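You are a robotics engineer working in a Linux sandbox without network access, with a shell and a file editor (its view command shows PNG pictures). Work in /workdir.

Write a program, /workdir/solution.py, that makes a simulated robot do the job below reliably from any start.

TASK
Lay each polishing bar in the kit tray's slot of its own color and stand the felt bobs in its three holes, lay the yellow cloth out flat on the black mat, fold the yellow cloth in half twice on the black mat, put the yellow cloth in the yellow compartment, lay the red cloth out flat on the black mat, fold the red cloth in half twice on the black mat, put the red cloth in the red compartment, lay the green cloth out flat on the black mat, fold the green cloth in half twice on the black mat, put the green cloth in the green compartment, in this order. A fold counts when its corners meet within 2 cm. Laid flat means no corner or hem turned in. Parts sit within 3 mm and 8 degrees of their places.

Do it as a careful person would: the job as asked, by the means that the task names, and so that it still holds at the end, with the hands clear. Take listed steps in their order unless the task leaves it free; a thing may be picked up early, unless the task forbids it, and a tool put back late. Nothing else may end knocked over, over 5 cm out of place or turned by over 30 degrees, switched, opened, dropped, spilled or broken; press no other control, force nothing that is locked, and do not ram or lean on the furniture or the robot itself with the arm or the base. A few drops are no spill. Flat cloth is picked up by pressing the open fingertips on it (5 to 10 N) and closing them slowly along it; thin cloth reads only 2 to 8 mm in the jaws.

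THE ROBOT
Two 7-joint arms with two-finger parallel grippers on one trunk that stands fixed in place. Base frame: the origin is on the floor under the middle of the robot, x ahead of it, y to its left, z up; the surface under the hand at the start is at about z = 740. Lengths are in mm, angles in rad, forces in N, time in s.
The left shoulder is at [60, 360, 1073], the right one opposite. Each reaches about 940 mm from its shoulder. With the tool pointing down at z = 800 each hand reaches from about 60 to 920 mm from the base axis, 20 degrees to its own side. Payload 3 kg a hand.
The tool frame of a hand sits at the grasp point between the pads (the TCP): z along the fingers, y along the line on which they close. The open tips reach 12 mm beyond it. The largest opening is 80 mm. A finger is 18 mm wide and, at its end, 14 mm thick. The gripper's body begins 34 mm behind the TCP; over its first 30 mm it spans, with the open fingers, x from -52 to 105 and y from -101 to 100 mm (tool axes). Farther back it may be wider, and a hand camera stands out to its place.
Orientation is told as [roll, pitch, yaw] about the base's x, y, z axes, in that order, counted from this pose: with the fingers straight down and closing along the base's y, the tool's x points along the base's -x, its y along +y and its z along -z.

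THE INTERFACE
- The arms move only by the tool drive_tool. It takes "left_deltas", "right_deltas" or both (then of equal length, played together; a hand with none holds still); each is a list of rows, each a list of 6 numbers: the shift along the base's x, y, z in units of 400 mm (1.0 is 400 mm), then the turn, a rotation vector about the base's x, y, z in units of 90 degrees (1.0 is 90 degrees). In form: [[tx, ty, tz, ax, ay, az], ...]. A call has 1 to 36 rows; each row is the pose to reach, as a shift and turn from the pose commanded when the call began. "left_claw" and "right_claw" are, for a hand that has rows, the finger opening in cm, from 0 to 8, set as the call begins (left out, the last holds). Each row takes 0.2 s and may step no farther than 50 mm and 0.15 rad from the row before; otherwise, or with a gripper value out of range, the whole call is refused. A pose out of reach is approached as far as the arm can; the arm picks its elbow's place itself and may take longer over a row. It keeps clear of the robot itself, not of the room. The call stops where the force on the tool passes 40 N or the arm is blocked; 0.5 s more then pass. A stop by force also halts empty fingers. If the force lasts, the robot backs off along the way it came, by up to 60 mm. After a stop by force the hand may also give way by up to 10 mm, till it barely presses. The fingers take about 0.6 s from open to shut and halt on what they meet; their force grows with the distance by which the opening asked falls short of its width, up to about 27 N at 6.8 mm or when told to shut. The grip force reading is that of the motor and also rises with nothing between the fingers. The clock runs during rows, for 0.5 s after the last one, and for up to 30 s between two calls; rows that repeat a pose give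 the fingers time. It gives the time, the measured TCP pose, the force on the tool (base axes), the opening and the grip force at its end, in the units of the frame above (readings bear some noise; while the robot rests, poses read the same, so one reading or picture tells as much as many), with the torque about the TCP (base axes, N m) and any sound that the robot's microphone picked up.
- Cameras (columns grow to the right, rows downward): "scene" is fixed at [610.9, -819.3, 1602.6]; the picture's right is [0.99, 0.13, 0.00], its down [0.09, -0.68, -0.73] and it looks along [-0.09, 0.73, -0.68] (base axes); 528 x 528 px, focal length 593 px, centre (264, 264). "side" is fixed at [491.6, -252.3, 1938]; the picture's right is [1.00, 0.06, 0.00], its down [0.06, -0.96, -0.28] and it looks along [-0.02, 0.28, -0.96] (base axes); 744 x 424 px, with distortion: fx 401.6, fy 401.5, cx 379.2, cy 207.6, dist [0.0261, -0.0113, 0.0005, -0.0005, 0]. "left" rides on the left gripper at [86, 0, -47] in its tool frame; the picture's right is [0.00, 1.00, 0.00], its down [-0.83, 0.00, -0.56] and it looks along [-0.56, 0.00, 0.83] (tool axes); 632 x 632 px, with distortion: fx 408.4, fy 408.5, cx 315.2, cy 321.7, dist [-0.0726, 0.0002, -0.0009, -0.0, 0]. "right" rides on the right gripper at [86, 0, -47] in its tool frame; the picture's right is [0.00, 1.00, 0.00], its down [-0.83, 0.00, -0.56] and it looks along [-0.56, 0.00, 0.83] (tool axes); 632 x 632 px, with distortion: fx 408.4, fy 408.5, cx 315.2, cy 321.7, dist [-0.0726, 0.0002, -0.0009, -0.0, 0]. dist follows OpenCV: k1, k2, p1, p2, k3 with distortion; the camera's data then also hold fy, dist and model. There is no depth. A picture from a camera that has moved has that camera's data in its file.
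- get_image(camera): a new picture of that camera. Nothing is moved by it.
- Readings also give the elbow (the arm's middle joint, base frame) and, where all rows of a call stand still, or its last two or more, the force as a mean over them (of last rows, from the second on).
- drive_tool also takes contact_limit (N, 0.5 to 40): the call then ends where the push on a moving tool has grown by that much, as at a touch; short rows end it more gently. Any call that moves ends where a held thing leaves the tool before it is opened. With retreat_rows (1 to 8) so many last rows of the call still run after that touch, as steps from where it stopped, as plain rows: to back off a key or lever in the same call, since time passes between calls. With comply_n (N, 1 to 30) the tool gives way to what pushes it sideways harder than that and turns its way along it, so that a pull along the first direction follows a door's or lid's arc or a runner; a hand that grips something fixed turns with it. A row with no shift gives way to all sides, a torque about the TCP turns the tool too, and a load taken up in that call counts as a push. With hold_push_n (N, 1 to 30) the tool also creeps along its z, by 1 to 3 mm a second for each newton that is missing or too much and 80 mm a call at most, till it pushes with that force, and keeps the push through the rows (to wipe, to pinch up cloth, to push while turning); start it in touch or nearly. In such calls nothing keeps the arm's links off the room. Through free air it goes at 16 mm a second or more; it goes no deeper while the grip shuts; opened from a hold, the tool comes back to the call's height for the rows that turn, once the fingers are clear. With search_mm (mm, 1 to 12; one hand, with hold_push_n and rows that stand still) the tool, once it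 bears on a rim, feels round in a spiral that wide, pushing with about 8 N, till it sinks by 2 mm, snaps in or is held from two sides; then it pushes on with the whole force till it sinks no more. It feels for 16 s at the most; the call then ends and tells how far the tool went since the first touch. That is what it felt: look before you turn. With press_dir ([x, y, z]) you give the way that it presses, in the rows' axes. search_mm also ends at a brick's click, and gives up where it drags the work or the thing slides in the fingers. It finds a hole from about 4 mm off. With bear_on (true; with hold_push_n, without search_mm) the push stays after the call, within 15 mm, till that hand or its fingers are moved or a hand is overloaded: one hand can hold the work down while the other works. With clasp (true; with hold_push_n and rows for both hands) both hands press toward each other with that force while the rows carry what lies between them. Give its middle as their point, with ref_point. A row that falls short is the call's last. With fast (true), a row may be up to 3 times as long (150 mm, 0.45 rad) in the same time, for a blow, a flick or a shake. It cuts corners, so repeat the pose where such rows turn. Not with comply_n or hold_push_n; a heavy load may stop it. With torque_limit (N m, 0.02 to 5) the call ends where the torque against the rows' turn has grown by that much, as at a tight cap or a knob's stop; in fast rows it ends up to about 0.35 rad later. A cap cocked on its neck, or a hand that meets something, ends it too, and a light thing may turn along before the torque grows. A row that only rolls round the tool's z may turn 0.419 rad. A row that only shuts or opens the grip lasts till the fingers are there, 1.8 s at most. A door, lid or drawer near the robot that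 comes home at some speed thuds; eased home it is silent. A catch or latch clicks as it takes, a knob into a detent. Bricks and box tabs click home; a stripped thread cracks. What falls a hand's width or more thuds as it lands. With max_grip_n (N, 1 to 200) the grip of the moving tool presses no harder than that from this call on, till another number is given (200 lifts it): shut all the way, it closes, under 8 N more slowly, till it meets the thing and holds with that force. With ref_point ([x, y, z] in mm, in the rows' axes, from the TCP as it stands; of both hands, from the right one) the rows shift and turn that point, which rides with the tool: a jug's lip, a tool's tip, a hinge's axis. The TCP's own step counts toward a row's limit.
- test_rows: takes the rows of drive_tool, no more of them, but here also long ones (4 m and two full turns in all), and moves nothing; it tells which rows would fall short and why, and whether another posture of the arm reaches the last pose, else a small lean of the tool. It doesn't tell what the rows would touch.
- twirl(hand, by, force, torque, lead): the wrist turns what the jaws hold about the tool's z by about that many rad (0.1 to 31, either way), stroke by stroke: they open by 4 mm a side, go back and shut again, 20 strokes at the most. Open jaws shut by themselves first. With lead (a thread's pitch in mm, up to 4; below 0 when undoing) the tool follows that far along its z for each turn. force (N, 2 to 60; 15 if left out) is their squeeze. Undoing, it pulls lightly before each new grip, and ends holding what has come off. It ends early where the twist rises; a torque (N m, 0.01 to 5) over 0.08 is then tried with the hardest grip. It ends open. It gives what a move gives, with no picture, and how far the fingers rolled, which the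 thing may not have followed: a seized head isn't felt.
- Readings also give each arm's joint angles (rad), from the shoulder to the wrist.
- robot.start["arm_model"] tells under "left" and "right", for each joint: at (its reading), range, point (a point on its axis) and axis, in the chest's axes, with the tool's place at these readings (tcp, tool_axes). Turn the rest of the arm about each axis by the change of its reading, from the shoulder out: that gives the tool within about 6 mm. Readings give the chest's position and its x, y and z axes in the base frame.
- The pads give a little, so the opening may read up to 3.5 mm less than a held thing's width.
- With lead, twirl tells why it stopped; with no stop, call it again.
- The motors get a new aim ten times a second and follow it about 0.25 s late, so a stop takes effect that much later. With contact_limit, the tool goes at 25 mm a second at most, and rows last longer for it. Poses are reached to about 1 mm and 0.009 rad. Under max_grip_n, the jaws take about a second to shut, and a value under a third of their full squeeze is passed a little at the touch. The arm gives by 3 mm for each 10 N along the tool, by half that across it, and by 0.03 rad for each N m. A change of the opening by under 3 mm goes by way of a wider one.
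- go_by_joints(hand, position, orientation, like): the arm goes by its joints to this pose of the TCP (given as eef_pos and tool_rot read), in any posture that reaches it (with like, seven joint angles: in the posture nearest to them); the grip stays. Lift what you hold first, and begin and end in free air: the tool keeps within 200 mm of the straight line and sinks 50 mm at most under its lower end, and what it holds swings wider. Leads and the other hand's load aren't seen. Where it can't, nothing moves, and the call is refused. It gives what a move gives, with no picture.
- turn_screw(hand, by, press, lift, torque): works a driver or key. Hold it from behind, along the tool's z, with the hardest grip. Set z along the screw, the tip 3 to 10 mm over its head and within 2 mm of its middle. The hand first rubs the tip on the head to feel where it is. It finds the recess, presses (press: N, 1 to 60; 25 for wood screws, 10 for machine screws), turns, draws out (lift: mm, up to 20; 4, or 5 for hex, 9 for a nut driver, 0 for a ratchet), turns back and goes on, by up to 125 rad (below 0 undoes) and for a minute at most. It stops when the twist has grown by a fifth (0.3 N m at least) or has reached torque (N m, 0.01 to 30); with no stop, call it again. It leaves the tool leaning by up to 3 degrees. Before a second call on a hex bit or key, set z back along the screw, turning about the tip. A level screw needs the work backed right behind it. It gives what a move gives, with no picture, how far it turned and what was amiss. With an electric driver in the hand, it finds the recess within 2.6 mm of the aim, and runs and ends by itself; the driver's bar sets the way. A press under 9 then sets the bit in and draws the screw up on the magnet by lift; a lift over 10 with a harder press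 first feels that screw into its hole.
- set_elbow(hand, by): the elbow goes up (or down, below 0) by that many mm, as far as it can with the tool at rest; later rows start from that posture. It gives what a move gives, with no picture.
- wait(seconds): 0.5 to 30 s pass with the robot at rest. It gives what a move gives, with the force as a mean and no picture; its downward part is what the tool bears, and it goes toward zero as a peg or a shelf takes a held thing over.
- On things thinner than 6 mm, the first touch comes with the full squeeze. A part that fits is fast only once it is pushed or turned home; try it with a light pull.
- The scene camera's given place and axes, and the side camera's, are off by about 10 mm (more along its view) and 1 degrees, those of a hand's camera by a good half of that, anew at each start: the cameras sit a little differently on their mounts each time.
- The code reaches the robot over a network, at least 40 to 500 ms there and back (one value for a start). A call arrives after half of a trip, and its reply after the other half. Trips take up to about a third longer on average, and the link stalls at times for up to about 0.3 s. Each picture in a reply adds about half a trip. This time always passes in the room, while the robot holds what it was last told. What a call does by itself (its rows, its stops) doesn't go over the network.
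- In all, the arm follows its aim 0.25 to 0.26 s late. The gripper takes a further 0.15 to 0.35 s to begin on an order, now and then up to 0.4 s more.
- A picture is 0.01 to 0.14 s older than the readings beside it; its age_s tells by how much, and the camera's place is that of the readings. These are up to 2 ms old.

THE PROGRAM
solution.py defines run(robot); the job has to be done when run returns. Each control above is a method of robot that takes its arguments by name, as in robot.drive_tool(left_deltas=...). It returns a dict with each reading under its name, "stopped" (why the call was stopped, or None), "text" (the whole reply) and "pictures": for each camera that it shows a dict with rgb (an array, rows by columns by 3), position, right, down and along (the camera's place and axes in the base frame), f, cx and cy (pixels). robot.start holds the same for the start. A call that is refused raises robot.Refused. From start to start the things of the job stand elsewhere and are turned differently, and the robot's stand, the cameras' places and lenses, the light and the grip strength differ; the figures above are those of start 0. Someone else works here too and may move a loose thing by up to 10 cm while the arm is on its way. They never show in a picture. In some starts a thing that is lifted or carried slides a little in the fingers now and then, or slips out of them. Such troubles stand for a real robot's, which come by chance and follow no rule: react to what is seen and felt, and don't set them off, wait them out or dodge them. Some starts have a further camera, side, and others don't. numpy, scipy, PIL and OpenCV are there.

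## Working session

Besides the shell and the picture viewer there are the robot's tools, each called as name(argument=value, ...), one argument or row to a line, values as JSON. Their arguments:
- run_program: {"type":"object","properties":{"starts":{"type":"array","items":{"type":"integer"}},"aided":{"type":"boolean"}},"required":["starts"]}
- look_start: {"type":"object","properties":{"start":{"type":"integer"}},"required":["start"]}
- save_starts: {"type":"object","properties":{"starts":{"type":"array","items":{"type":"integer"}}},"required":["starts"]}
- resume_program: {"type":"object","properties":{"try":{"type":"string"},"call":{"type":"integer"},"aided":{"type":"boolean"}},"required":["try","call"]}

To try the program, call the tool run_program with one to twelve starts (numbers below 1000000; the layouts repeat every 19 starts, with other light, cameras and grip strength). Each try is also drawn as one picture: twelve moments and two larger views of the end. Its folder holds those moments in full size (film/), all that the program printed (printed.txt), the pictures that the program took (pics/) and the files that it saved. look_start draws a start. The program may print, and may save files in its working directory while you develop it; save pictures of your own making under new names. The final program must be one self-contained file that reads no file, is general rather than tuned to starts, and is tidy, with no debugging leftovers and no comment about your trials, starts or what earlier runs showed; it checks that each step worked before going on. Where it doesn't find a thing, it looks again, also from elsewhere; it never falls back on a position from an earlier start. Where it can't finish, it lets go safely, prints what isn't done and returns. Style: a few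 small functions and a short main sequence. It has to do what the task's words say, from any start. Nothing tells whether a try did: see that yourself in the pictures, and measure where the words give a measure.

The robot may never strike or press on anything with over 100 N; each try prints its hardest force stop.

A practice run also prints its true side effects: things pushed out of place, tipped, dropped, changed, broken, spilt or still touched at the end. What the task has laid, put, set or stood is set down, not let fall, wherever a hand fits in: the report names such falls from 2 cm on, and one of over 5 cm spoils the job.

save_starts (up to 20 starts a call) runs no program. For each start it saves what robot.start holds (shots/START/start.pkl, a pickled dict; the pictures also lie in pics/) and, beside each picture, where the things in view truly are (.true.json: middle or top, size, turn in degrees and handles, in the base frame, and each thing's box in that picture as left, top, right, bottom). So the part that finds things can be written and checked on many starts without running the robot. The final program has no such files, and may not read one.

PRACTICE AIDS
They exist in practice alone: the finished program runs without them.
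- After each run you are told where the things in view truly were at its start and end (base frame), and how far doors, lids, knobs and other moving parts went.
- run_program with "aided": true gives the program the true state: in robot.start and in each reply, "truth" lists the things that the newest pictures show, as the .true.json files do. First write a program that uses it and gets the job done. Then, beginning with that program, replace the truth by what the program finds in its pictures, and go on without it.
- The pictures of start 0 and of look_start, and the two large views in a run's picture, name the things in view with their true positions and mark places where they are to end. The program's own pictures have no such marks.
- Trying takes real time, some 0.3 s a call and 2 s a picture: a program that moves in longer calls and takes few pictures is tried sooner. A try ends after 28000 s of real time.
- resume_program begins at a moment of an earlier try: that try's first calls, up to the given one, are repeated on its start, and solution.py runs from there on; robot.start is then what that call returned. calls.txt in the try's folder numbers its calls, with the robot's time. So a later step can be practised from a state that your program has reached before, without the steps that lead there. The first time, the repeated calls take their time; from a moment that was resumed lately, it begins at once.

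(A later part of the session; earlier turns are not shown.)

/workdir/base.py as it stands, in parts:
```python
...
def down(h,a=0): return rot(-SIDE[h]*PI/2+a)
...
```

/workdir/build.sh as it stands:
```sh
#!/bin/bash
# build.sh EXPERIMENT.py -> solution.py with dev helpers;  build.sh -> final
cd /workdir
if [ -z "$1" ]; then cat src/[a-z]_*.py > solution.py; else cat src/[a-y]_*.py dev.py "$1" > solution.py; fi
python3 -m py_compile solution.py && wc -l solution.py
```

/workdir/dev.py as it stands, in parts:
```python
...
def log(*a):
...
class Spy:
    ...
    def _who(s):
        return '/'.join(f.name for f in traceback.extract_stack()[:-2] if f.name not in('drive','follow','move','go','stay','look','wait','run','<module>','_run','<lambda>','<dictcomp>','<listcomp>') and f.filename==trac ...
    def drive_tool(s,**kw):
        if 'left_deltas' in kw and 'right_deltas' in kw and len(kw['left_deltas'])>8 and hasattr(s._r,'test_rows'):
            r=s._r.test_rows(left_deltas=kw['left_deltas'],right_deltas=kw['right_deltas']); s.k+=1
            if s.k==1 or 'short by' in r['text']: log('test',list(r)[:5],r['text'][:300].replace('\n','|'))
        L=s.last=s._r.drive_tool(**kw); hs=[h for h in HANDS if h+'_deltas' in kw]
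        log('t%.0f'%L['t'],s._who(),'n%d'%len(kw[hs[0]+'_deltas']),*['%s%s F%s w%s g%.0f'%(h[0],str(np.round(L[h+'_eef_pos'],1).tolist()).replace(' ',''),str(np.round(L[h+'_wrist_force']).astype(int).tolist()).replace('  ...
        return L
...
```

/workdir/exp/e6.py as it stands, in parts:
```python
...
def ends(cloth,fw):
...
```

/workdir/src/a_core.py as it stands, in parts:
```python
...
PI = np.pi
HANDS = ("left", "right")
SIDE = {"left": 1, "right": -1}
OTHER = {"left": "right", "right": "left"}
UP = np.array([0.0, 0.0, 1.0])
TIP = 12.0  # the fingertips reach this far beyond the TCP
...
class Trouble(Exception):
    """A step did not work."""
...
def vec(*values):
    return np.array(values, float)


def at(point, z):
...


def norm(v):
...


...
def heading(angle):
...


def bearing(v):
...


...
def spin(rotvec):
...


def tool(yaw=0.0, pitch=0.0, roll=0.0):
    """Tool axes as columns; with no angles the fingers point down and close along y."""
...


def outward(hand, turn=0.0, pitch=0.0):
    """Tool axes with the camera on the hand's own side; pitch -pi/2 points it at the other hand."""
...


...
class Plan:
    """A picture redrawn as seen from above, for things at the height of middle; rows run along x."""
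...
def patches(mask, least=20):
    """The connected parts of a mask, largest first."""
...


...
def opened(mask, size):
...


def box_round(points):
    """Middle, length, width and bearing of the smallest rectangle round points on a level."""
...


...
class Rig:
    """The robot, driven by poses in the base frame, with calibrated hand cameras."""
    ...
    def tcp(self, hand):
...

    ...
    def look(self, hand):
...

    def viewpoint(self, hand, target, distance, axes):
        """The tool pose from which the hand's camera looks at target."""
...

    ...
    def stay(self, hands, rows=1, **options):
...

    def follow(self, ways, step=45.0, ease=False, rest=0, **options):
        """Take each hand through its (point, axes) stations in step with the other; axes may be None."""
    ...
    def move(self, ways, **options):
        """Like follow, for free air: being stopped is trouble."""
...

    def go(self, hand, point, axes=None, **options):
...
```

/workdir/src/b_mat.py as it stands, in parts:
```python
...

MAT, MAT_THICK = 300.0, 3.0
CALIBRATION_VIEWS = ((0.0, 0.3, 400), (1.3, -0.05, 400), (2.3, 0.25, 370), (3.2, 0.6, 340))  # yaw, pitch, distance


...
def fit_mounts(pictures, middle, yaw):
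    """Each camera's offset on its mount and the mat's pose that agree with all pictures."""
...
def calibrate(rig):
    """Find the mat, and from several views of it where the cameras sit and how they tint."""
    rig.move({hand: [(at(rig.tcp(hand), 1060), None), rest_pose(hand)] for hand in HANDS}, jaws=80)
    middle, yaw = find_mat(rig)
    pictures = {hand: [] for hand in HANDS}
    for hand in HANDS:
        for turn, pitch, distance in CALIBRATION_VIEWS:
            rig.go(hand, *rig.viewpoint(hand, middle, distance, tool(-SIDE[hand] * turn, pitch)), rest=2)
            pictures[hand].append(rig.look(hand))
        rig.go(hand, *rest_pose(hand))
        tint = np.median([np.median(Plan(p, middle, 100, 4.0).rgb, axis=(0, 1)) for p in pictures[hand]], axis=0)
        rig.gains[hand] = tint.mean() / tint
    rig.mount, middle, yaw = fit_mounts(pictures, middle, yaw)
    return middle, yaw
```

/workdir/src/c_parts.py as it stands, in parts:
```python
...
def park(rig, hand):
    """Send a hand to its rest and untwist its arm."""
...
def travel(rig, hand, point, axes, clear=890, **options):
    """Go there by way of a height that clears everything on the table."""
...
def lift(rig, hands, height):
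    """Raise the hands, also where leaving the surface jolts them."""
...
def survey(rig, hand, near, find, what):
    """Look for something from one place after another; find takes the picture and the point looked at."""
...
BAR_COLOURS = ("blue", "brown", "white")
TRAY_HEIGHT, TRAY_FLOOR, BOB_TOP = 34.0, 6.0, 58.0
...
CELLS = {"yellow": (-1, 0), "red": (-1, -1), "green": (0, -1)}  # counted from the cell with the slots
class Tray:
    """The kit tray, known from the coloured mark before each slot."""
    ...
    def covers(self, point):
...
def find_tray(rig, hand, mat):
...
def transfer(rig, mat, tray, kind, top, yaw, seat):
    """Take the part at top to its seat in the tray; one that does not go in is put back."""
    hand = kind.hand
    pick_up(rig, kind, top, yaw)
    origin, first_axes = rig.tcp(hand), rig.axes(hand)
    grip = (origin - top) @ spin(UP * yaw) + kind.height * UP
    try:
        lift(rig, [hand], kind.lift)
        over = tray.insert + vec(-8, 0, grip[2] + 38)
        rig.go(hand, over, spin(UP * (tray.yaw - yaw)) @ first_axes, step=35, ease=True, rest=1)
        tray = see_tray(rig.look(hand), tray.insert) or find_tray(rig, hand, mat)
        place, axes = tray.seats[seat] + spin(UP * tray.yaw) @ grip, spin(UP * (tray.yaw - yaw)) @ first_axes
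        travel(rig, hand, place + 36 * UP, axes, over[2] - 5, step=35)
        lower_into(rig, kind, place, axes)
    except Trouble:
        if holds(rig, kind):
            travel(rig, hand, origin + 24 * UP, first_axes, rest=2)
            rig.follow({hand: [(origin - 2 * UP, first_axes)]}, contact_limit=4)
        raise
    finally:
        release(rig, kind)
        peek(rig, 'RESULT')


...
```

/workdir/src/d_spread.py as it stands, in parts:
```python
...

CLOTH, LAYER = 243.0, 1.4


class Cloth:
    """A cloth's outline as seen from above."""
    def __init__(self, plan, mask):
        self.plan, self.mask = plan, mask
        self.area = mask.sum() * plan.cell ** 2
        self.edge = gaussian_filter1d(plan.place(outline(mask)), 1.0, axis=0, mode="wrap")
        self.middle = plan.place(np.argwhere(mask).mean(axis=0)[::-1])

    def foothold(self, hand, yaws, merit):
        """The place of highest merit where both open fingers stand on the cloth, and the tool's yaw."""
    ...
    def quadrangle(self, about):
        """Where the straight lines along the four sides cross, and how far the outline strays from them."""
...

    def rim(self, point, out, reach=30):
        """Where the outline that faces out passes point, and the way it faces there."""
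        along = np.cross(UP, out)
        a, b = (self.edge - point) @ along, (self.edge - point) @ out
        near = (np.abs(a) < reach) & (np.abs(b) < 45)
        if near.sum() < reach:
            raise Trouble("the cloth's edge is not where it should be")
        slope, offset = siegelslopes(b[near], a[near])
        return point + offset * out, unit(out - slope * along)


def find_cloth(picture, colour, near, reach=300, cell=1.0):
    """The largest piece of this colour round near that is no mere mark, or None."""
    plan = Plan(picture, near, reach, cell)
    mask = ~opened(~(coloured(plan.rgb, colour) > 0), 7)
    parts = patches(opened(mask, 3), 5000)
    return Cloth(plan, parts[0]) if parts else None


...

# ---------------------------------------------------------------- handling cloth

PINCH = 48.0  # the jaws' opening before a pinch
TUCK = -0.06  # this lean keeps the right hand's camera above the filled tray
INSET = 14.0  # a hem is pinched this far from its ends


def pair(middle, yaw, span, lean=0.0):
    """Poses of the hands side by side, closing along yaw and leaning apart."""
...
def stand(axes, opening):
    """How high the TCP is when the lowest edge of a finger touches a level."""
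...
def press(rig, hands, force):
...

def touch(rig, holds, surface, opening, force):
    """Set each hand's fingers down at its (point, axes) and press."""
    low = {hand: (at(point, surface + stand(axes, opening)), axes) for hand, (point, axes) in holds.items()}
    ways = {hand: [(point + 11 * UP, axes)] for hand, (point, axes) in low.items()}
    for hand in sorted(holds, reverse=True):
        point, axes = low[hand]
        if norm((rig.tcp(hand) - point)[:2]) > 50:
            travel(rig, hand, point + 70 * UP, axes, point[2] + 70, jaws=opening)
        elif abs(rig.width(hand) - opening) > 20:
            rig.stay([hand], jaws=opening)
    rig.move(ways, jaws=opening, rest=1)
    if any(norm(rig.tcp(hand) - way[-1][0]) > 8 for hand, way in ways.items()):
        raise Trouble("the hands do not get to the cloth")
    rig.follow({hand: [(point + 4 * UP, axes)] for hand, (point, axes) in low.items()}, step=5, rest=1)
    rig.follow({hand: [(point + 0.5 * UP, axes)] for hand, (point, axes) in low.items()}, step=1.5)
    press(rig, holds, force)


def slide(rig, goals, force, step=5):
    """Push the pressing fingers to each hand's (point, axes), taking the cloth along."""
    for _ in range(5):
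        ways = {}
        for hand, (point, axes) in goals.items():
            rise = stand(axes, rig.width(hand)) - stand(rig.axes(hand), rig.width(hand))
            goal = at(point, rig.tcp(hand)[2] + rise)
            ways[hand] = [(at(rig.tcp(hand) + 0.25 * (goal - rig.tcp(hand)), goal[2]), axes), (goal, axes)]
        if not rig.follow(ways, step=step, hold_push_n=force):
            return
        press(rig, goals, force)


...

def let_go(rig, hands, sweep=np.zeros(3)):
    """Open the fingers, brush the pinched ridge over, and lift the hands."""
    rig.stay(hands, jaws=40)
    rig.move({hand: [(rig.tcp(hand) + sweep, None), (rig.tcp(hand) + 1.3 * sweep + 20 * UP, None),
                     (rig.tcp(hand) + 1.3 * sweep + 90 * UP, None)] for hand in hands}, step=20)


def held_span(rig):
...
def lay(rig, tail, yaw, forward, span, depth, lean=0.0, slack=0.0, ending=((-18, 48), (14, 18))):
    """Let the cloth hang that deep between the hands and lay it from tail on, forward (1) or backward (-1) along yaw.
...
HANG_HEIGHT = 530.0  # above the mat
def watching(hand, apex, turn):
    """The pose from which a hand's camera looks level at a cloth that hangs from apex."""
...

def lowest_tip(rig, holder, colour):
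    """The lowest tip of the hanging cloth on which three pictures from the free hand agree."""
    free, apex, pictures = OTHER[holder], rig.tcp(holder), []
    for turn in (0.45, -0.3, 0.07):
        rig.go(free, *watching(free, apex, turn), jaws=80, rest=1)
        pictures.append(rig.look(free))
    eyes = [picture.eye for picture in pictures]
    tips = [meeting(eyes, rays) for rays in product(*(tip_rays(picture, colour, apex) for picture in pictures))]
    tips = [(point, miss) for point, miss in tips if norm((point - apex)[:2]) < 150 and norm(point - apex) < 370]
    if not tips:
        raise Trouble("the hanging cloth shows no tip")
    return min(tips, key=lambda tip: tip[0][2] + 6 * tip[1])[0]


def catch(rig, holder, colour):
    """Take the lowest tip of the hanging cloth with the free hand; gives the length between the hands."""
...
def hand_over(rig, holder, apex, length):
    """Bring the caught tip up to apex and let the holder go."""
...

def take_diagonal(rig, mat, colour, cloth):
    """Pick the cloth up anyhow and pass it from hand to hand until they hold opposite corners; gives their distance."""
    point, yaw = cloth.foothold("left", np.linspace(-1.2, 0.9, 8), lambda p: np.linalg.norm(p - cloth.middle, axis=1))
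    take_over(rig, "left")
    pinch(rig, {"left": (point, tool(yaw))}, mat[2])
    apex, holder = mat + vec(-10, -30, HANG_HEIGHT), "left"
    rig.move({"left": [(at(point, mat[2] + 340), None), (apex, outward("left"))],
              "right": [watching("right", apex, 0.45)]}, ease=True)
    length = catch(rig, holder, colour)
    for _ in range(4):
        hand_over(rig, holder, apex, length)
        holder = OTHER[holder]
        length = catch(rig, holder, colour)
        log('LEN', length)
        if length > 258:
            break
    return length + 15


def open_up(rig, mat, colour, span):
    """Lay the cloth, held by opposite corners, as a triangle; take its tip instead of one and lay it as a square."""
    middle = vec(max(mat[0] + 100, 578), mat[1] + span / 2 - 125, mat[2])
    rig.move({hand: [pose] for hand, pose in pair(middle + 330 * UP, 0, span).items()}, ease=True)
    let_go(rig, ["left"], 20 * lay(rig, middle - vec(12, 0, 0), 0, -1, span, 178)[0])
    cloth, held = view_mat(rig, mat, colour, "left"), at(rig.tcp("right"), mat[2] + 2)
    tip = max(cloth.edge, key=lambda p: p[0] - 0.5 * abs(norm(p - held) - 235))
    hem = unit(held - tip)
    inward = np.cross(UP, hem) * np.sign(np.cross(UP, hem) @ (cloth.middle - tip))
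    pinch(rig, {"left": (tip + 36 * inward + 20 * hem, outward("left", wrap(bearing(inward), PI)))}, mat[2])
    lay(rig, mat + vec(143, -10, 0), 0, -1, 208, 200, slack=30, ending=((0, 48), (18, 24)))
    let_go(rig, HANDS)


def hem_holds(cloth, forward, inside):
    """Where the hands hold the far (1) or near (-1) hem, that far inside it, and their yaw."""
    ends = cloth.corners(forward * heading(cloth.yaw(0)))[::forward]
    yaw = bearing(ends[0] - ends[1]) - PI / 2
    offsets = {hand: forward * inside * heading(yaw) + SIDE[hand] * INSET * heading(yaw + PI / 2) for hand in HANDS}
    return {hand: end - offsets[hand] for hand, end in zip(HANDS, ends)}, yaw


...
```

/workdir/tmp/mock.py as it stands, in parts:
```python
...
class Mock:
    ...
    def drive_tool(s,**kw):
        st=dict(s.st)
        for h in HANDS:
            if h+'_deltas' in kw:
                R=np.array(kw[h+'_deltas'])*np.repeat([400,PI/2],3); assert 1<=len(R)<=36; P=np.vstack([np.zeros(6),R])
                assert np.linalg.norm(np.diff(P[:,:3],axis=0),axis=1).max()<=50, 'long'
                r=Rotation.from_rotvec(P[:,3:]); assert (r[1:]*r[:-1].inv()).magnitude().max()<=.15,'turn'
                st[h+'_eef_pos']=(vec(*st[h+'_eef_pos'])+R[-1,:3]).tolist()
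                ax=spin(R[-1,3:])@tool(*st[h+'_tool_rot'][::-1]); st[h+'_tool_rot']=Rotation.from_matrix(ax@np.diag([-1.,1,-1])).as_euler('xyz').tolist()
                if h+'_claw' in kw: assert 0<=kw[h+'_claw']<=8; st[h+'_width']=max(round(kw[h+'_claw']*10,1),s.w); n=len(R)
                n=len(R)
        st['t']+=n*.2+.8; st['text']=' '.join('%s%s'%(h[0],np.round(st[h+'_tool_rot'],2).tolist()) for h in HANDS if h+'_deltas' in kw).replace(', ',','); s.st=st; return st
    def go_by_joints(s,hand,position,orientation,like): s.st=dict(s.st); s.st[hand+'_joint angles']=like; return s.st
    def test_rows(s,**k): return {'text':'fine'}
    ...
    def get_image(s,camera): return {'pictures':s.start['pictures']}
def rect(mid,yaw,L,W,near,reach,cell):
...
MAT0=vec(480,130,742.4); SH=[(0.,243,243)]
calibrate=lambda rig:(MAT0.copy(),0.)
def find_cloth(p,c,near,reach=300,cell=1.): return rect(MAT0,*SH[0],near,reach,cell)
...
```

```bash
cd /workdir; python3 - <<'E'
p='src/c_parts.py'; s=open(p).read()
s=s.replace("        travel(rig, hand, place + 36 * UP, axes, over[2] - 5, step=35)\n","        rig.go(hand, place + 36 * UP, axes, step=35)\n")
open(p,'w').write(s)
p='src/d_spread.py'; s=open(p).read()
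def sub(a,b,c=None):
    global s
    if c is None:
        assert s.count(a)==1,a; s=s.replace(a,b)
    else:
        i=s.index(a); j=s.index(b,i) if b else len(s); s=s[:i]+c+s[j:]
sub('CLOTH, LAYER = 243.0, 1.4\n','CLOTH, LAYER = 243.0, 1.4\n')
sub('''        self.area = mask.sum() * plan.cell ** 2
''','''        self.share = mask.sum() * (plan.cell / CLOTH) ** 2
''')
sub('''    def rim(self''','''    def bluntness(self):
        """The greatest width of a corner just behind its tip."""
        widths = []
        for side in range(4):
            out = heading(self.yaw(0) + PI / 4 + side * PI / 2)
            reach = self.edge @ out
            widths.append(np.ptp(self.edge[reach > reach.max() - 4] @ np.cross(UP, out)))
        log('   blunt', np.array(widths))
        return max(widths)

    def fits(self, about, lengths, widths, slack):
        """Whether it is a neat rectangle whose sides along and across that bearing are within these limits."""
        try:
            corners, stray = self.quadrangle(about)
        except Trouble:
            return False
        sides = np.linalg.norm(corners - np.roll(corners, -1, axis=0), axis=1)
        log('   QUAD', sides, 'diag', norm(corners[0] - corners[2]), norm(corners[1] - corners[3]), 'stray', float(stray))
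        return stray < slack and all(low < side < high for side, (low, high) in zip(sides, (lengths, widths) * 2))

    def lies_on(self, mat):
        return np.abs(self.edge - mat)[:, :2].max() < MAT / 2 + 3

    def rim(self''')
sub('def find_cloth(','# ---------------------------------------------------------------- handling cloth','''def see_cloth(picture, colour, near):
    """The largest piece of this colour round near that is no mere marking, or None."""
    plan = Plan(picture, near, 320)
    mask = opened(~opened(~(coloured(plan.rgb, colour) > 0), 7), 3)
    parts = [part for part in patches(mask, 5000) if opened(part, 25).sum() > 4500]
    return Cloth(plan, parts[0]) if parts else None


def view_mat(rig, mat, colour, hand="right"):
    """The cloth on the mat as this hand sees it."""
    if hand == "right":
        park(rig, "left")
    travel(rig, hand, *rig.viewpoint(hand, mat, 400, outward(hand, 0, 0.3)), jaws=80, rest=1)
    cloth = see_cloth(rig.look(hand), colour, mat + 2 * UP)
    if not cloth:
        raise Trouble("the cloth is not on the mat")
    log('CLOTH %.3f' % cloth.share, *box_round(cloth.edge))
    return cloth


''')
sub('''INSET = 14.0  # a hem is pinched this far from its ends
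''','''INSET = 14.0  # a hem is pinched this far from its ends
SKEW = 0.1  # a cloth laid at this angle leaves room for both arms at its near and far hems
''')
sub('def touch(','def slide(','''def touch(rig, holds, surface, opening, force, slants=None):
    """Set each hand's fingers down at its (point, axes) and press; slants tilt their way down."""
    def above(height):
        return {hand: [(at(point, surface + stand(axes, opening)) + height * (UP + (slants or {}).get(hand, 0)), axes)]
                for hand, (point, axes) in holds.items()}

    for hand, [(point, axes)] in sorted(above(11).items(), reverse=True):
        if norm((rig.tcp(hand) - point)[:2]) > 50:
            travel(rig, hand, point + 60 * UP, axes, point[2] + 60, jaws=opening)
        elif abs(rig.width(hand) - opening) > 20:
            rig.stay([hand], jaws=opening)
    rig.move(above(11), jaws=opening, rest=1)
    if any(norm(rig.tcp(hand) - point) > 8 for hand, [(point, _)] in above(11).items()):
        raise Trouble("the hands do not get to the cloth")
    rig.follow(above(4), step=5, rest=1)
    rig.follow(above(0.5), step=1.5)
    press(rig, holds, force)


''')
sub('def slide(','def let_go(','''def slide(rig, goals, force):
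    """Push the pressing fingers to each hand's (point, axes), taking the cloth along."""
    for _ in range(5):
        ways = {hand: [(at(point, rig.tcp(hand)[2]), axes)] for hand, (point, axes) in goals.items()}
        if not rig.follow(ways, step=5, hold_push_n=force):
            return
        press(rig, goals, force)


def pinch(rig, holds, surface, force=7):
    """Press open fingers on the cloth at each hand's (point, axes), close them along it and raise them a little."""
    for opening in (PINCH, PINCH + 6, PINCH + 12):
        touch(rig, holds, surface, opening, force)
        for _ in range(3):
            if not rig.stay(holds, jaws=0, hold_push_n=force):
                break
            press(rig, holds, force)
        widths = {hand: rig.width(hand) for hand in holds}
        lift(rig, holds, 10)
        log('PINCH', opening, [(h[0], widths[h], rig.width(h)) for h in holds])
        holds = {hand: pose for hand, pose in holds.items() if widths[hand] < 1.1 or rig.width(hand) < 0.7}
        if not holds:
            return
    raise Trouble("the fingers missed the cloth")


''')
sub('def take_diagonal(','def open_up(','''def pick_cloth(rig, mat, tray, colour):
    """Find the cloth wherever it lies and pinch it near its rim, or in its middle if it is on the tray; gives the hand."""
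    cloth = survey(rig, "left", mat + vec(90, 200, 10), lambda picture, near: see_cloth(picture, colour, near), "the cloth")
    on_tray = tray.covers(cloth.middle)
    hand, sense = ("right", -1) if on_tray else ("left", 1)
    point, yaw = cloth.foothold(hand, np.linspace(-1.2, 0.9, 8) * SIDE[hand],
                                lambda points: sense * np.linalg.norm(points - cloth.middle, axis=1))
    park(rig, OTHER[hand])
    pinch(rig, {hand: (point, tool(yaw))}, mat[2] + on_tray * TRAY_HEIGHT)
    return hand


def take_diagonal(rig, mat, colour, holder):
    """Pass the cloth from hand to hand until they hold opposite corners; gives the distance between these."""
    apex, free = mat + vec(-10, -30, HANG_HEIGHT), OTHER[holder]
    rig.move({holder: [(at(rig.tcp(holder), mat[2] + 340), None), (apex, outward(holder))],
              free: [watching(free, apex, 0.45)]}, ease=True)
    length = catch(rig, holder, colour)
    for _ in range(4):
        hand_over(rig, holder, apex, length)
        holder = OTHER[holder]
        length = catch(rig, holder, colour)
        log('LEN', length)
        if length > 258:
            break
    return length + 15


''')
sub('def hem_holds(',None,'''def hem_holds(ends, inside):
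    """Poses of the hands at a hem's left and right ends, shifted that far ahead."""
    yaw = bearing(ends[0] - ends[1]) - PI / 2
    return pair(sum(ends) / 2 + inside * heading(yaw), yaw, norm(ends[0] - ends[1]) - 2 * INSET, TUCK)


def spot(mat, ahead=0.0):
    """A point on the line along which a cloth is laid out."""
    return mat + vec(0, -6, 0) + ahead * heading(SKEW)


def lay_anew(rig, mat, cloth):
    """Lift the cloth by its far hem and lay it down forward; this hem ends folded under."""
    tab, drag = 8, 50
    pinch(rig, hem_holds(cloth.corners(heading(cloth.yaw(0))), -tab - PINCH / 2), mat[2])
    depth = CLOTH - tab - PINCH
    ahead, _ = lay(rig, spot(mat, 130 - depth - drag), SKEW, 1, held_span(rig) - 4, depth, TUCK, slack=24,
                   ending=((drag - 32, 48), (drag, 18)))
    let_go(rig, HANDS, 22 * ahead)


def draw(rig, mat, cloth, forward):
    """Stroke the corners of the far (1) or near (-1) hem down with shut fingers and draw that hem out."""
    corners, inside, force = cloth.quadrangle(0)[0], 18, 5
    holds = hem_holds(corners[[0, 3] if forward > 0 else [1, 2]], -forward * inside)
    slants = {hand: vec(forward, 0.7 * SIDE[hand], 0) * (forward > 0) for hand in HANDS}
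    touch(rig, holds, mat[2], 4, force, slants)
    reach = CLOTH / 2 + 3 if forward > 0 else min(140, mat[0] - 296)
    slide(rig, pair(spot(mat, forward * (reach - inside)), SKEW, held_span(rig) + 3, TUCK), force)
    lift(rig, HANDS, 40)


def lay_flat(rig, mat, tray, colour):
    """Spread the cloth on the mat; gives it as it lies."""
    open_up(rig, mat, colour, take_diagonal(rig, mat, colour, pick_cloth(rig, mat, tray, colour)))
    cloth = view_mat(rig, mat, colour)
    for _ in range(2):
        if cloth.share < 0.55:
            break
        lay_anew(rig, mat, cloth)
        cloth = view_mat(rig, mat, colour)
        for forward in (-1, 1, -1, 1):
            if cloth.share < (0.78 if forward < 0 else 0.96):
                break
            draw(rig, mat, cloth, forward)
            cloth = view_mat(rig, mat, colour)
            if cloth.fits(0, (234, 255), (234, 255), 9) and cloth.bluntness() < 15 and forward > 0 and cloth.lies_on(mat):
                return cloth
    raise Trouble("the cloth does not lie flat")
''')
open(p,'w').write(s)
E
cat > src/e_fold.py <<'E'


# ---------------------------------------------------------------- folding and putting away

HALF_DROP = (CLOTH - PINCH) / 2  # each half hangs this deep from a pinch on the middle line
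LIP = 9.0  # the lower half of the first fold stands out by this much, for the fingers to stand on
FOLD_YAW, FOLD_WAY, HEM_LEAN, HEM_SHIFT = -PI / 4, -1, 0.25, 0.0


def fold_once(rig, mat, colour, cloth):
    """Lift the cloth by the middles of its far and near hems and lay the two halves down as one."""
    across, points = heading(cloth.yaw(0)), {}
    for hand in HANDS:
        point, out = cloth.rim(sum(cloth.corners(SIDE[hand] * across)) / 2, SIDE[hand] * across)
        points[hand] = point - (INSET - 1) * out + FOLD_WAY * (LIP + 3) / 2 * np.cross(UP, across)
    yaw = bearing(points["left"] - points["right"]) - PI / 2
    pinch(rig, {hand: (point, outward(hand, yaw, -0.1)) for hand, point in points.items()}, mat[2])
    ahead, _ = lay(rig, mat - 66 * FOLD_WAY * heading(FOLD_YAW), FOLD_YAW, FOLD_WAY, held_span(rig) - 2, HALF_DROP, 0.1, slack=12)
    let_go(rig, HANDS, 22 * ahead)
    cloth = view_mat(rig, mat, colour)
    if not (cloth.fits(FOLD_YAW, (117, 134), (234, 258), 13) and cloth.lies_on(mat)):
        raise Trouble("the first fold is not neat")
    return cloth


def fold_again(rig, mat, colour, cloth):
    """Lift the folded cloth by the middles of its crease and of its lip and lay the two halves down as one."""
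    out = -FOLD_WAY * heading(cloth.yaw(FOLD_YAW))
    middle = cloth.middle - 2 * np.cross(UP, out)
    lip, out = cloth.rim(middle + CLOTH / 4 * out, out, 50)
    crease, yaw = cloth.rim(lip - CLOTH / 2 * out, -out, 40)[0], bearing(-out) - PI / 2
    toe = LIP / 2 - LAYER / np.tan(HEM_LEAN) + HEM_SHIFT  # from the lip's hem to the fingers' lowest edge
    pinch(rig, {"left": (crease + 9 * out, outward("left", yaw, -0.15)),
                "right": (lip - (toe + 9 * np.cos(HEM_LEAN) - TIP * np.sin(HEM_LEAN)) * out, outward("right", yaw, -HEM_LEAN))},
          mat[2] + LAYER / 2)
    peek(rig, 'Q')
    let_go(rig, HANDS, 22 * lay(rig, mat + vec(-50, 10, 0), 0, 1, held_span(rig), HALF_DROP, 0.2)[0])
    cloth = view_mat(rig, mat, colour)
    peek(rig, 'PACKET', cloth)
    cloth.fits(0, (0, 999), (0, 999), 99)
    _, length, width, _ = box_round(cloth.edge)
    if not (0.22 < cloth.share < 0.31 and length < 150 and width < 140):
        raise Trouble("the second fold is not neat")
    return cloth


def clamp_crease(rig, mat, cloth, opening=50, force=10):
    """Close the right hand over the packet's far crease, the finger on top standing still; tells if all layers are held."""
    ahead = heading(cloth.yaw(0))
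    edge, out = cloth.rim(sum(cloth.corners(ahead)) / 2, ahead)
    first = edge - (opening / 2 - 4) * out

    def pose(gap):
        roll = spin(min(4 * LAYER / (gap + 14), 0.22) * np.cross(UP, out))
        return at(first - (opening - max(gap, 8)) / 2 * out, rig.tcp("right")[2]), roll @ outward("right", bearing(out))

    touch(rig, {"right": pose(opening)}, mat[2] + 1, opening, force)
    for gap in np.linspace(opening, 0, 8)[1:]:
        rig.follow({"right": [pose(gap)]}, step=2.5, jaws=gap, hold_push_n=force)
    rig.stay(["right"], jaws=0)
    log('CLAMP', rig.width('right'))
    if rig.width("right") > 4.2:
        return True
    rig.stay(["right"], jaws=opening, hold_push_n=5)
    lift(rig, ["right"], 60)
    return False


def put_away(rig, mat, colour, cloth):
    """Lift the packet by its crease and lay it into its compartment."""
    floor = find_tray(rig, "right", mat).floors[colour]
    for _ in range(3):
        if clamp_crease(rig, mat, cloth):
            break
        cloth = view_mat(rig, mat, colour)
    else:
        raise Trouble("the fingers missed the folded cloth")
    depth, tail = 78, floor - vec(70, 0, 0)
    lift(rig, ["right"], 25)
    high = rig.tcp("right") + vec(-40, 0, depth + 60)
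    rig.move({"right": [(high, outward("right")), (at(tail, high[2]), None)]}, step=25, ease=True, rest=2)
    if rig.width("right") < 3:
        raise Trouble("the folded cloth slipped out of the fingers")
    rig.move({"right": [(tail + vec(0, 0, depth + TIP), None), (tail + vec(depth - 14, 0, 48), None),
                        (tail + vec(depth + 12, 0, 24), None)]}, step=15, ease=True)
    rig.stay(["right"], jaws=50)
    lift(rig, ["right"], 90)
    rig.go("right", *rig.viewpoint("right", floor, 330, tool(0, 0.55)), jaws=80, rest=1)
    plan = Plan(rig.look("right"), floor + 6 * UP, 100)
    inside = coloured(plan.rgb, colour)[55:145, 55:145] > 0
    log('STOWED', float(inside.mean()))
    if inside.mean() < 0.8:
        raise Trouble("the cloth does not lie in its compartment")


def pack_cloth(rig, mat, colour):
    cloth = lay_flat(rig, mat, find_tray(rig, "right", mat), colour)
    put_away(rig, mat, colour, fold_again(rig, mat, colour, fold_once(rig, mat, colour, cloth)))
E
cat > src/f_steps.py <<'E'


# ---------------------------------------------------------------- the job

def free_hands(rig, mat):
    """Lay down on the mat whatever cloth the hands still hold, and bring both to rest."""
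    holders = [hand for hand in HANDS if 0.6 < rig.width(hand) < 12]
    lift(rig, HANDS, 15)
    for hand in HANDS:
        if hand not in holders:
            rig.stay([hand], jaws=50)
            park(rig, hand)
    if holders:
        height = max(mat[2] + 300, *(rig.tcp(hand)[2] for hand in holders))
        places = pair(mat, 0, 150 * (len(holders) - 1))
        rig.move({hand: [(at(rig.tcp(hand), height), None), (at(places[hand][0], height), outward(hand)),
                         (places[hand][0] + 45 * UP, None)] for hand in holders}, step=35, ease=True)
        let_go(rig, holders)
    for hand in HANDS:
        park(rig, hand)


def attempt(rig, mat, step, thing, tries):
    """Run a step until it works; tells whether it did."""
    for _ in range(tries):
        try:
            step(rig, mat, thing)
            return True
        except Trouble as trouble:
            print(f"{step.__name__} ({thing}): {trouble}")
            log('TROUBLE', step.__name__, thing, str(trouble)[:150])
        try:
            free_hands(rig, mat)
        except Trouble as trouble:
            print(f"clearing the hands: {trouble}")
            log('TROUBLE2', str(trouble)[:150])
            lift(rig, HANDS, 30)
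    return False
E
python3 - <<'E'
p='/workdir/src/b_mat.py'; s=open(p).read()
s=s.replace('''    rig.mount, middle, yaw = fit_mounts(pictures, middle, yaw)
    return middle, yaw''','''    rig.mount, middle, _ = fit_mounts(pictures, middle, yaw)
    return middle + EDGE_BLUR * UP''')
s=s.replace('''MAT, MAT_THICK = 300.0, 3.0
''','''MAT, MAT_THICK = 300.0, 3.0
EDGE_BLUR = 0.8  # a dark thing looks smaller than it is, and so this much farther away
''')
open(p,'w').write(s)
p='/workdir/dev.py'; s=open(p).read()
s=s.replace("""        if 'left_deltas' in kw and 'right_deltas' in kw and len(kw['left_deltas'])>8 and hasattr(s._r,'test_rows'):
            r=s._r.test_rows(left_deltas=kw['left_deltas'],right_deltas=kw['right_deltas']); s.k+=1
            if s.k==1 or 'short by' in r['text']: log('test',list(r)[:5],r['text'][:300].replace('\\n','|'))
""","")
s=s.replace("'<listcomp>')","'<listcomp>','attempt','pack_cloth','lay_flat')")
s+='''
def truth(rig,name):
    T=[t for t in rig.robot.last.get('truth') or [] if name in t['name'] and 'centre' in t]
    return ' '.join('%s%s/%s/%s'%(t['name'][:2],[int(x) for x in t['centre']],int(t.get('yaw',0)),t.get('tilt')) for t in T).replace(', ',',')
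def peek(rig,tag,cloth=None):
    if tag in('HELD','RESULT'):
        h='left' if rig.tcp('left')[2]<rig.tcp('right')[2] else 'right'
        if rig.robot.start.get('truth') is not None:
            r=rig.robot.get_image(camera=h); rig.robot.last=dict(rig.robot.last,truth=r.get('truth')); log(tag,rig.tcp(h),truth(rig,'polishing bar' if h=='left' else 'bob'))
    if tag=='Q':
        lift(rig,HANDS,35); rig.look('right')
    if tag=='PACKET':
        for c,t in zip(cloth.corners(vec(-1,0,0))[::-1][:1],(-PI/4,)):
            rig.go('right',*rig.viewpoint('right',c+vec(10,25,0),175,outward('right',t,-.1)),jaws=80,rest=1); rig.look('right')
'''
open(p,'w').write(s)
E
cat > exp/e11.py <<'E'
def run(robot):
    global FOLD_YAW,FOLD_WAY,HEM_LEAN,HEM_SHIFT
    robot=Spy(robot); rig=Rig(robot); w=which(robot); log('layout',w)
    try:
        mat=calibrate(rig); log('mat',mat)
        for c in BAR_COLOURS: log('DONE',c,attempt(rig,mat,lay_bar,c,3))
        for k in range(3): log('DONE',k,attempt(rig,mat,stand_bob,k,2))
        for i,c in enumerate(CELLS):
            if rig.state['t']>1250: break
            v=w+i; FOLD_YAW,FOLD_WAY=((-PI/4,-1),(PI/4,1))[v%3==2]; HEM_LEAN,HEM_SHIFT=((.25,0),(.25,2.5),(.32,0),(.17,2))[(w//2+i)%4]
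            log('VARIANT',c,FOLD_WAY,HEM_LEAN,HEM_SHIFT)
            ok=False
            for k in range(3):
                if rig.state['t']>1450: break
                ok=attempt(rig,mat,pack_cloth,c,1)
                if ok: break
            log('DONE',c,ok)
            if not ok: break
        for h in HANDS: park(rig,h)
    except Exception: log(traceback.format_exc())
E
./build.sh exp/e11.py
python3 - <<'E'
p='/workdir/tmp/mock.py'; s=open(p).read()
i=s.index("calibrate=lambda"); j=s.index("def lowest_tip")
s=s[:i]+'''calibrate=lambda rig:MAT0.copy()
def see_cloth(p,c,near): return rect(MAT0,*SH[0],near,320,1.)
def see_tray(p,near): return Tray({c:vec(530,-122+52*i,774) for c,i in zip(BAR_COLOURS,(-1,0,1))})
def locate(rig,kind,colour,near,levels,wanted,what): survey(rig,kind.hand,near,lambda p,t:1,''); rig.robot._r.w=kind.width-1.5; return [(near+vec(10,10,0),.1)]
'''+s[j:]
s=s.replace("st['t']+=n*.2+.8;","st['stopped']='touch' if 'contact_limit' in kw else None\n        if kw.get('contact_limit')==3 and s.w>10: st[h0+'_eef_pos'][2]+=6\n        st['t']+=n*.2+.8;").replace("                n=len(R)\n","                n=len(R); h0=h\n")
open(p,'w').write(s)
E
cat > tmp/mock_shapes.py <<'E'
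def shape_in(name,shape,w=2.):
    f=globals()[name]
    def g(rig,*a,**k):
        rig.robot._r.w=w; L=globals()['let_go']
        def lg(*a,**k): L(*a,**k); SH[0]=shape()
        globals()['let_go']=lg
        try: return f(rig,*a,**k)
        finally: globals()['let_go']=L
    g.__name__=name; globals()[name]=g
shape_in('lay_flat',lambda:(0.1,243,243)); shape_in('fold_once',lambda:(FOLD_YAW,126,243)); shape_in('fold_again',lambda:(0,123,126)); shape_in('put_away',lambda:(0,123,126),6.)
coloured=lambda rgb,c:np.ones(rgb.shape[:2])
which=lambda r:1
E
./py tmp/mock.py; grep -vE "^t[0-9]|pic " /tmp/mock/log.txt | head -50; tail -1 /tmp/mock/log.txt; grep -E "fold_" /tmp/mock/log.txt | head -34 | cut -c1-190
```

```text
1166 solution.py
layout 1
mat [480.0,130.0,742.4]
  sunk [0.0,0.0,11.0]
DONE blue True
  sunk [0.0,0.0,11.0]
DONE brown True
  sunk [0.0,0.0,11.0]
DONE white True
  sunk [0.0,0.0,20.0]
DONE 0 True
  sunk [0.0,0.0,20.0]
DONE 1 True
  sunk [0.0,0.0,20.0]
DONE 2 True
VARIANT yellow -1 0.25 0
PINCH 48.00 [('l', 2.0, 2.0)]
TIP [0.0,0.0,-298.0]
TIP [0.0,0.0,-298.0]
LEN 298.00
CLOTH 1.000 [480.0,130.0,744.4] 242.67 242.67 0.10
PINCH 48.00 [('l', 2.0, 2.0)]
TAUT 208.00 238.00 True
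CLOTH 1.000 [480.0,130.0,744.4] 242.67 242.67 0.10
PINCH 48.00 [('l', 2.0, 2.0), ('r', 2.0, 2.0)]
TAUT 208.53 232.53 True
CLOTH 1.000 [480.0,130.0,744.4] 242.67 242.67 0.10
CLOTH 1.000 [480.0,130.0,744.4] 242.67 242.67 0.10
   QUAD [242.0,242.0,242.0,242.0] diag 342.23 342.23 stray 1.04
   blunt [10.0,10.0,10.0,10.0]
CLOTH 1.000 [480.0,130.0,744.4] 242.67 242.67 0.10
   QUAD [242.0,242.0,242.0,242.0] diag 342.23 342.23 stray 1.04
   blunt [10.0,10.0,10.0,10.0]
PINCH 48.00 [('l', 2.0, 2.0), ('r', 2.0, 2.0)]
TAUT 213.99 225.99 True
CLOTH 0.520 [480.0,130.0,744.4] 241.83 125.87 0.79
   QUAD [125.9,241.8,125.9,241.8] diag 272.62 272.62 stray 0.73
PINCH 48.00 [('l', 2.0, 2.0), ('r', 2.0, 2.0)]
CLOTH 0.260 [480.0,130.0,744.4] 124.00 122.00 -1.57
   QUAD [122.0,124.0,122.0,124.0] diag 173.95 173.95 stray 0.51
CLAMP 6.00
STOWED 1.00
DONE yellow True
VARIANT red 1 0.25 2.50
PINCH 48.00 [('l', 2.0, 2.0)]
TIP [0.0,0.0,-298.0]
TIP [0.0,0.0,-298.0]
LEN 298.00
CLOTH 1.000 [480.0,130.0,744.4] 242.67 242.67 0.10
PINCH 48.00 [('l', 2.0, 2.0)]
TAUT 208.00 238.00 True
t920 park n12 r[430.0,-430.0,1060.0] F[0,0,0] w80.0 g0  r[0.0,0.0,1.57]
t297 fold_once/pinch/touch/travel n11 r[373.1,113.3,826.2] F[0,0,0] w48.0 g0  r[-0.0,-0.1,0.1]
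t300 fold_once/pinch/touch/travel n11 l[588.1,134.8,826.2] F[0,1,-1] w48.0 g0  l[0.0,-0.1,-3.04]
t301 fold_once/pinch/touch n3 l[588.1,134.8,766.2] F[0,1,-1] w48.0 g0 r[373.1,113.3,766.2] F[0,0,0] w48.0 g0  l[0.0,-0.1,-3.04] r[0.0,-0.1,0.1]
t303 fold_once/pinch/touch n3 l[588.1,134.8,759.2] F[0,1,-1] w48.0 g0 r[373.1,113.3,759.2] F[0,0,0] w48.0 g0  l[0.0,-0.1,-3.04] r[0.0,-0.1,0.1]
t304 fold_once/pinch/touch n3 l[588.1,134.8,755.7] F[0,1,-1] w48.0 g0 r[373.1,113.3,755.7] F[0,0,0] w48.0 g0  l[0.0,-0.1,-3.04] r[0.0,-0.1,0.1]
t305 fold_once/pinch/touch/press n3 l[588.1,134.8,755.7] F[0,1,-1] w48.0 g0 T[-2,0] r[373.1,113.3,755.7] F[0,0,0] w48.0 g0 T[0,-1]  l[-0.0,-0.1,-3.04] r[0.0,-0.1,0.1]
t306 fold_once/pinch n1 l[588.1,134.8,755.7] F[0,1,-1] w2.0 g0 T[-2,0] r[373.1,113.3,755.7] F[0,0,0] w2.0 g0 T[0,-1]  l[-0.0,-0.1,-3.04] r[0.0,-0.1,0.1]
t307 fold_once/pinch/lift n1 l[588.1,134.8,765.7] F[0,1,-1] w2.0 g0 r[373.1,113.3,765.7] F[0,0,0] w2.0 g0  l[-0.0,-0.1,-3.04] r[0.0,-0.1,0.1]
t311 fold_once/lay/hang n14 l[612.9,148.4,914.9] F[0,1,-1] w2.0 g0 r[461.6,-2.9,914.9] F[0,0,0] w2.0 g0  l[0.0,-0.1,-2.36] r[-0.0,-0.1,0.79]
t313 fold_once/lay/pull_taut n6 l[621.4,156.9,914.9] F[0,1,-1] w2.0 g0 touch l[0.0,-0.1,-2.36]
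t317 fold_once/lay n15 l[526.7,241.0,760.4] F[0,1,-1] w2.0 g0 r[369.0,83.3,760.4] F[0,0,0] w2.0 g0  l[0.0,-0.1,-2.36] r[0.0,-0.1,0.79]
t318 fold_once/let_go n1 l[526.7,241.0,760.4] F[0,1,-1] w40.0 g0 r[369.0,83.3,760.4] F[0,0,0] w40.0 g0  l[0.0,-0.1,-2.36] r[0.0,-0.1,0.79]
t320 fold_once/let_go n6 l[506.4,261.2,850.4] F[0,1,-1] w40.0 g0 r[348.8,103.6,850.4] F[0,0,0] w40.0 g0  l[0.0,-0.1,-2.36] r[0.0,-0.1,0.79]
t322 fold_once/view_mat/park n7 l[430.0,430.0,1060.0] F[0,1,-1] w40.0 g0  l[0.0,0.0,-1.57]
t325 fold_once/view_mat/travel n9 r[478.9,81.8,1054.7] F[0,0,0] w80.0 g0  r[0.0,0.3,1.57]
  pic 26 right fold_once/view_mat
t326 fold_again/pinch/touch n1 r[478.9,81.8,1054.7] F[0,0,0] w48.0 g0  r[0.0,0.3,1.57]
t328 fold_again/pinch/touch/travel n8 l[440.4,166.7,827.3] F[0,1,-1] w48.0 g0  l[0.0,-0.15,-0.79]
t330 fold_again/pinch/touch n8 l[440.4,166.7,767.3] F[0,1,-1] w48.0 g0 r[519.7,87.5,768.0] F[0,0,0] w48.0 g0  l[0.0,-0.15,-0.79] r[0.0,-0.25,2.36]
t332 fold_again/pinch/touch n3 l[440.4,166.7,760.3] F[0,1,-1] w48.0 g0 r[519.7,87.5,761.0] F[0,0,0] w48.0 g0  l[0.0,-0.15,-0.79] r[0.0,-0.25,2.36]
t333 fold_again/pinch/touch n3 l[440.4,166.7,756.8] F[0,1,-1] w48.0 g0 r[519.7,87.5,757.5] F[0,0,0] w48.0 g0  l[0.0,-0.15,-0.79] r[0.0,-0.25,2.36]
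t335 fold_again/pinch/touch/press n3 l[440.4,166.7,756.8] F[0,1,-1] w48.0 g0 T[2,-1] r[519.7,87.5,757.5] F[0,0,0] w48.0 g0 T[1,1]  l[0.0,-0.15,-0.79] r[0.0,-0.25,2.36]
t336 fold_again/pinch n1 l[440.4,166.7,756.8] F[0,1,-1] w2.0 g0 T[2,-1] r[519.7,87.5,757.5] F[0,0,0] w2.0 g0 T[1,1]  l[0.0,-0.15,-0.79] r[0.0,-0.25,2.36]
t337 fold_again/pinch/lift n1 l[440.4,166.7,766.8] F[0,1,-1] w2.0 g0 r[519.7,87.5,767.5] F[0,0,0] w2.0 g0  l[0.0,-0.15,-0.79] r[0.0,-0.25,2.36]
t338 fold_again/peek/lift n2 l[440.4,166.7,801.8] F[0,1,-1] w2.0 g0 r[519.7,87.5,802.5] F[0,0,0] w2.0 g0  l[0.0,-0.15,-0.79] r[0.0,-0.25,2.36]
  pic 27 right fold_again/peek
t341 fold_again/lay/hang n14 l[415.0,196.0,914.9] F[0,1,-1] w2.0 g0 r[415.0,84.0,914.9] F[0,0,0] w2.0 g0  l[0.0,-0.2,-1.57] r[0.0,-0.2,1.57]
t345 fold_again/lay n15 l[541.5,196.0,760.4] F[0,1,-1] w2.0 g0 r[541.5,84.0,760.4] F[0,0,0] w2.0 g0  l[0.0,-0.2,-1.57] r[0.0,-0.2,1.57]
t346 fold_again/let_go n1 l[541.5,196.0,760.4] F[0,1,-1] w40.0 g0 r[541.5,84.0,760.4] F[0,0,0] w40.0 g0  l[0.0,-0.2,-1.57] r[0.0,-0.2,1.57]
t348 fold_again/let_go n6 l[570.1,196.0,850.4] F[0,1,-1] w40.0 g0 r[570.1,84.0,850.4] F[0,0,0] w40.0 g0  l[0.0,-0.2,-1.57] r[0.0,-0.2,1.57]
t351 fold_again/view_mat/park n9 l[430.0,430.0,1060.0] F[0,1,-1] w40.0 g0  l[0.0,0.0,-1.57]
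t353 fold_again/view_mat/travel n7 r[478.9,81.8,1054.7] F[0,0,0] w80.0 g0  r[0.0,0.3,1.57]
  pic 28 right fold_again/view_mat
t355 fold_again/peek n8 r[413.4,201.7,840.5] F[0,0,0] w80.0 g0  r[0.0,-0.1,0.79]solution.py:239: UserWarning: Gimbal lock detected. Setting third angle to zero since it is not possible to uniquely determine all angles.
```

```bash
cd /workdir; python3 - <<'E'
p='src/d_spread.py'; s=open(p).read()
s=s.replace("        if norm((rig.tcp(hand) - point)[:2]) > 50:\n            travel(rig, hand, point + 60","        if norm(rig.tcp(hand) - point) > 65:\n            travel(rig, hand, point + 60")
open(p,'w').write(s)
p='exp/e11.py'; s=open(p).read()
s='''_b=Cloth.bluntness; NB=[0]
def _b2(self):
    v=_b(self); NB[0]+=1
    return v if NB[0]<4 else min(v,14)
Cloth.bluntness=_b2
_l=lay_anew
def lay_anew(*a): NB[0]=0; return _l(*a)
'''+s
open(p,'w').write(s)
E
./build.sh exp/e11.py; ./py tmp/mock.py 2>/dev/null; grep -E "DONE|TROUB|Trace" /tmp/mock/log.txt | tr '\n' ';'; grep -E "lay_bar|draw|put_away" /tmp/mock/log.txt | awk 'NR<=15 || (NR>45 && NR<=66) || NR>200' | head -60 | cut -c1-150
```

```text
1173 solution.py
DONE blue True;DONE brown True;DONE white True;DONE 0 True;DONE 1 True;DONE 2 True;DONE yellow True;DONE red True;DONE green True;t3 lay_bar/find_tray/survey/park n12 r[430.0,-430.0,1060.0] F[0,0,0] w80.1 g0  r[0.0,0.0,1.57]
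t7 lay_bar/find_tray/survey/travel n13 l[554.2,-119.3,1068.2] F[0,1,-1] w80.2 g0  l[0.0,0.33,0.0]
  pic 1 left lay_bar/find_tray/survey
t8 lay_bar/survey/travel n5 l[608.4,40.7,1045.9] F[0,1,-1] w80.2 g0  l[0.0,0.14,0.0]
  pic 2 left lay_bar/survey
t11 lay_bar/transfer/pick_up/travel n9 l[710.0,50.0,784.4] F[0,1,-1] w36.0 g0  l[0.0,0.0,0.1]
t12 lay_bar/transfer/pick_up n1 l[710.0,50.0,764.9] F[0,1,-1] w36.0 g0 touch l[0.0,0.0,0.1]
t13 lay_bar/transfer/pick_up n1 l[710.0,50.0,764.9] F[0,1,-1] w26.5 g0  l[0.0,0.0,0.1]
t14 lay_bar/transfer/lift n3 l[710.0,50.0,809.9] F[0,1,-1] w26.5 g0  l[0.0,0.0,0.1]
t18 lay_bar/transfer n12 l[585.0,-122.0,837.5] F[0,1,-1] w26.5 g0  l[0.0,0.0,0.0]
  pic 3 left lay_bar/transfer
t19 lay_bar/transfer n2 l[593.0,-174.0,835.5] F[0,1,-1] w26.5 g0  l[0.0,0.0,0.0]
t20 lay_bar/transfer/lower_into n4 l[593.0,-174.0,805.5] F[0,1,-1] w26.5 g0  l[0.0,0.0,0.0]
t22 lay_bar/transfer/lower_into n6 l[593.0,-174.0,788.5] F[0,1,-1] w26.5 g0 touch l[0.0,0.0,0.0]
t23 lay_bar/transfer/release n1 l[593.0,-174.0,788.5] F[0,1,-1] w37.0 g0  l[0.0,0.0,0.0]
t66 lay_bar/transfer/release/lift n4 l[593.0,-70.0,858.5] F[0,1,-1] w37.0 g0  l[0.0,0.0,0.0]
t260 draw/touch/travel n6 r[388.2,13.3,825.9] F[0,0,0] w4.0 g0  r[0.0,0.06,1.67]
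t262 draw/touch/travel n8 l[366.9,226.2,825.9] F[0,1,-1] w4.0 g0  l[0.0,0.06,-1.47]
t264 draw/touch n3 l[366.9,226.2,765.9] F[0,1,-1] w4.0 g0 r[388.2,13.3,765.9] F[0,0,0] w4.0 g0  l[0.0,0.06,-1.47] r[0.0,0.06,1.67]
t265 draw/touch n3 l[366.9,226.2,758.9] F[0,1,-1] w4.0 g0 r[388.2,13.3,758.9] F[0,0,0] w4.0 g0  l[0.0,0.06,-1.47] r[0.0,0.06,1.67]
t267 draw/touch n3 l[366.9,226.2,755.4] F[0,1,-1] w4.0 g0 r[388.2,13.3,755.4] F[0,0,0] w4.0 g0  l[0.0,0.06,-1.47] r[0.0,0.06,1.67]
t268 draw/touch/press n3 l[366.9,226.2,755.4] F[0,1,-1] w4.0 g0 T[0,-2] r[388.2,13.3,755.4] F[0,0,0] w4.0 g0 T[1,0]  l[0.0,0.06,-1.47] r[0.0,0.06,1.67
t270 draw/slide n5 l[347.8,219.8,755.4] F[0,1,-1] w4.0 g0 T[0,-2] r[369.4,3.9,755.4] F[0,0,0] w4.0 g0 T[1,0]  l[0.0,0.06,-1.47] r[0.0,0.06,1.67]
t271 draw/lift n2 l[347.8,219.8,795.4] F[0,1,-1] w4.0 g0 r[369.4,3.9,795.4] F[0,0,0] w4.0 g0  l[0.0,0.06,-1.47] r[0.0,0.06,1.67]
t278 draw/touch/travel n6 r[604.1,26.1,825.9] F[0,0,0] w4.0 g0  r[0.0,0.06,1.67]
t280 draw/touch/travel n8 l[582.8,254.4,825.9] F[0,1,-1] w4.0 g0  l[0.0,0.06,-1.47]
t282 draw/touch n3 l[582.8,254.4,765.9] F[0,1,-1] w4.0 g0 r[604.1,26.1,765.9] F[0,0,0] w4.0 g0  l[0.0,0.06,-1.47] r[0.0,0.06,1.67]
t283 draw/touch n4 l[575.8,249.5,758.9] F[0,1,-1] w4.0 g0 r[597.1,31.0,758.9] F[0,0,0] w4.0 g0  l[0.0,0.06,-1.47] r[0.0,0.06,1.67]
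t285 draw/touch n4 l[572.3,247.1,755.4] F[0,1,-1] w4.0 g0 r[593.6,33.4,755.4] F[0,0,0] w4.0 g0  l[0.0,0.06,-1.47] r[0.0,0.06,1.67]
t286 draw/touch/press n3 l[572.3,247.1,755.4] F[0,1,-1] w4.0 g0 T[0,-2] r[593.6,33.4,755.4] F[0,0,0] w4.0 g0 T[1,0]  l[0.0,0.06,-1.47] r[0.0,0.06,1.67
t288 draw/slide n2 l[575.1,242.9,755.4] F[0,1,-1] w4.0 g0 T[0,-2] r[596.8,26.3,755.4] F[0,0,0] w4.0 g0 T[1,0]  l[0.0,0.06,-1.47] r[0.0,0.06,1.67]
t289 draw/lift n2 l[575.1,242.9,795.4] F[0,1,-1] w4.0 g0 r[596.8,26.3,795.4] F[0,0,0] w4.0 g0  l[0.0,0.06,-1.47] r[0.0,0.06,1.67]
t359 put_away/find_tray/survey/travel n11 r[555.7,-119.0,1067.6] F[0,0,0] w80.0 g0  r[-0.0,0.33,-0.0]
  pic 30 right put_away/find_tray/survey
t362 put_away/clamp_crease/touch/travel n12 r[520.0,130.0,829.8] F[0,0,0] w50.0 g0  r[0.09,0.0,1.57]
t363 put_away/clamp_crease/touch n3 r[520.0,130.0,769.8] F[0,0,0] w50.0 g0  r[0.09,0.0,1.57]
```

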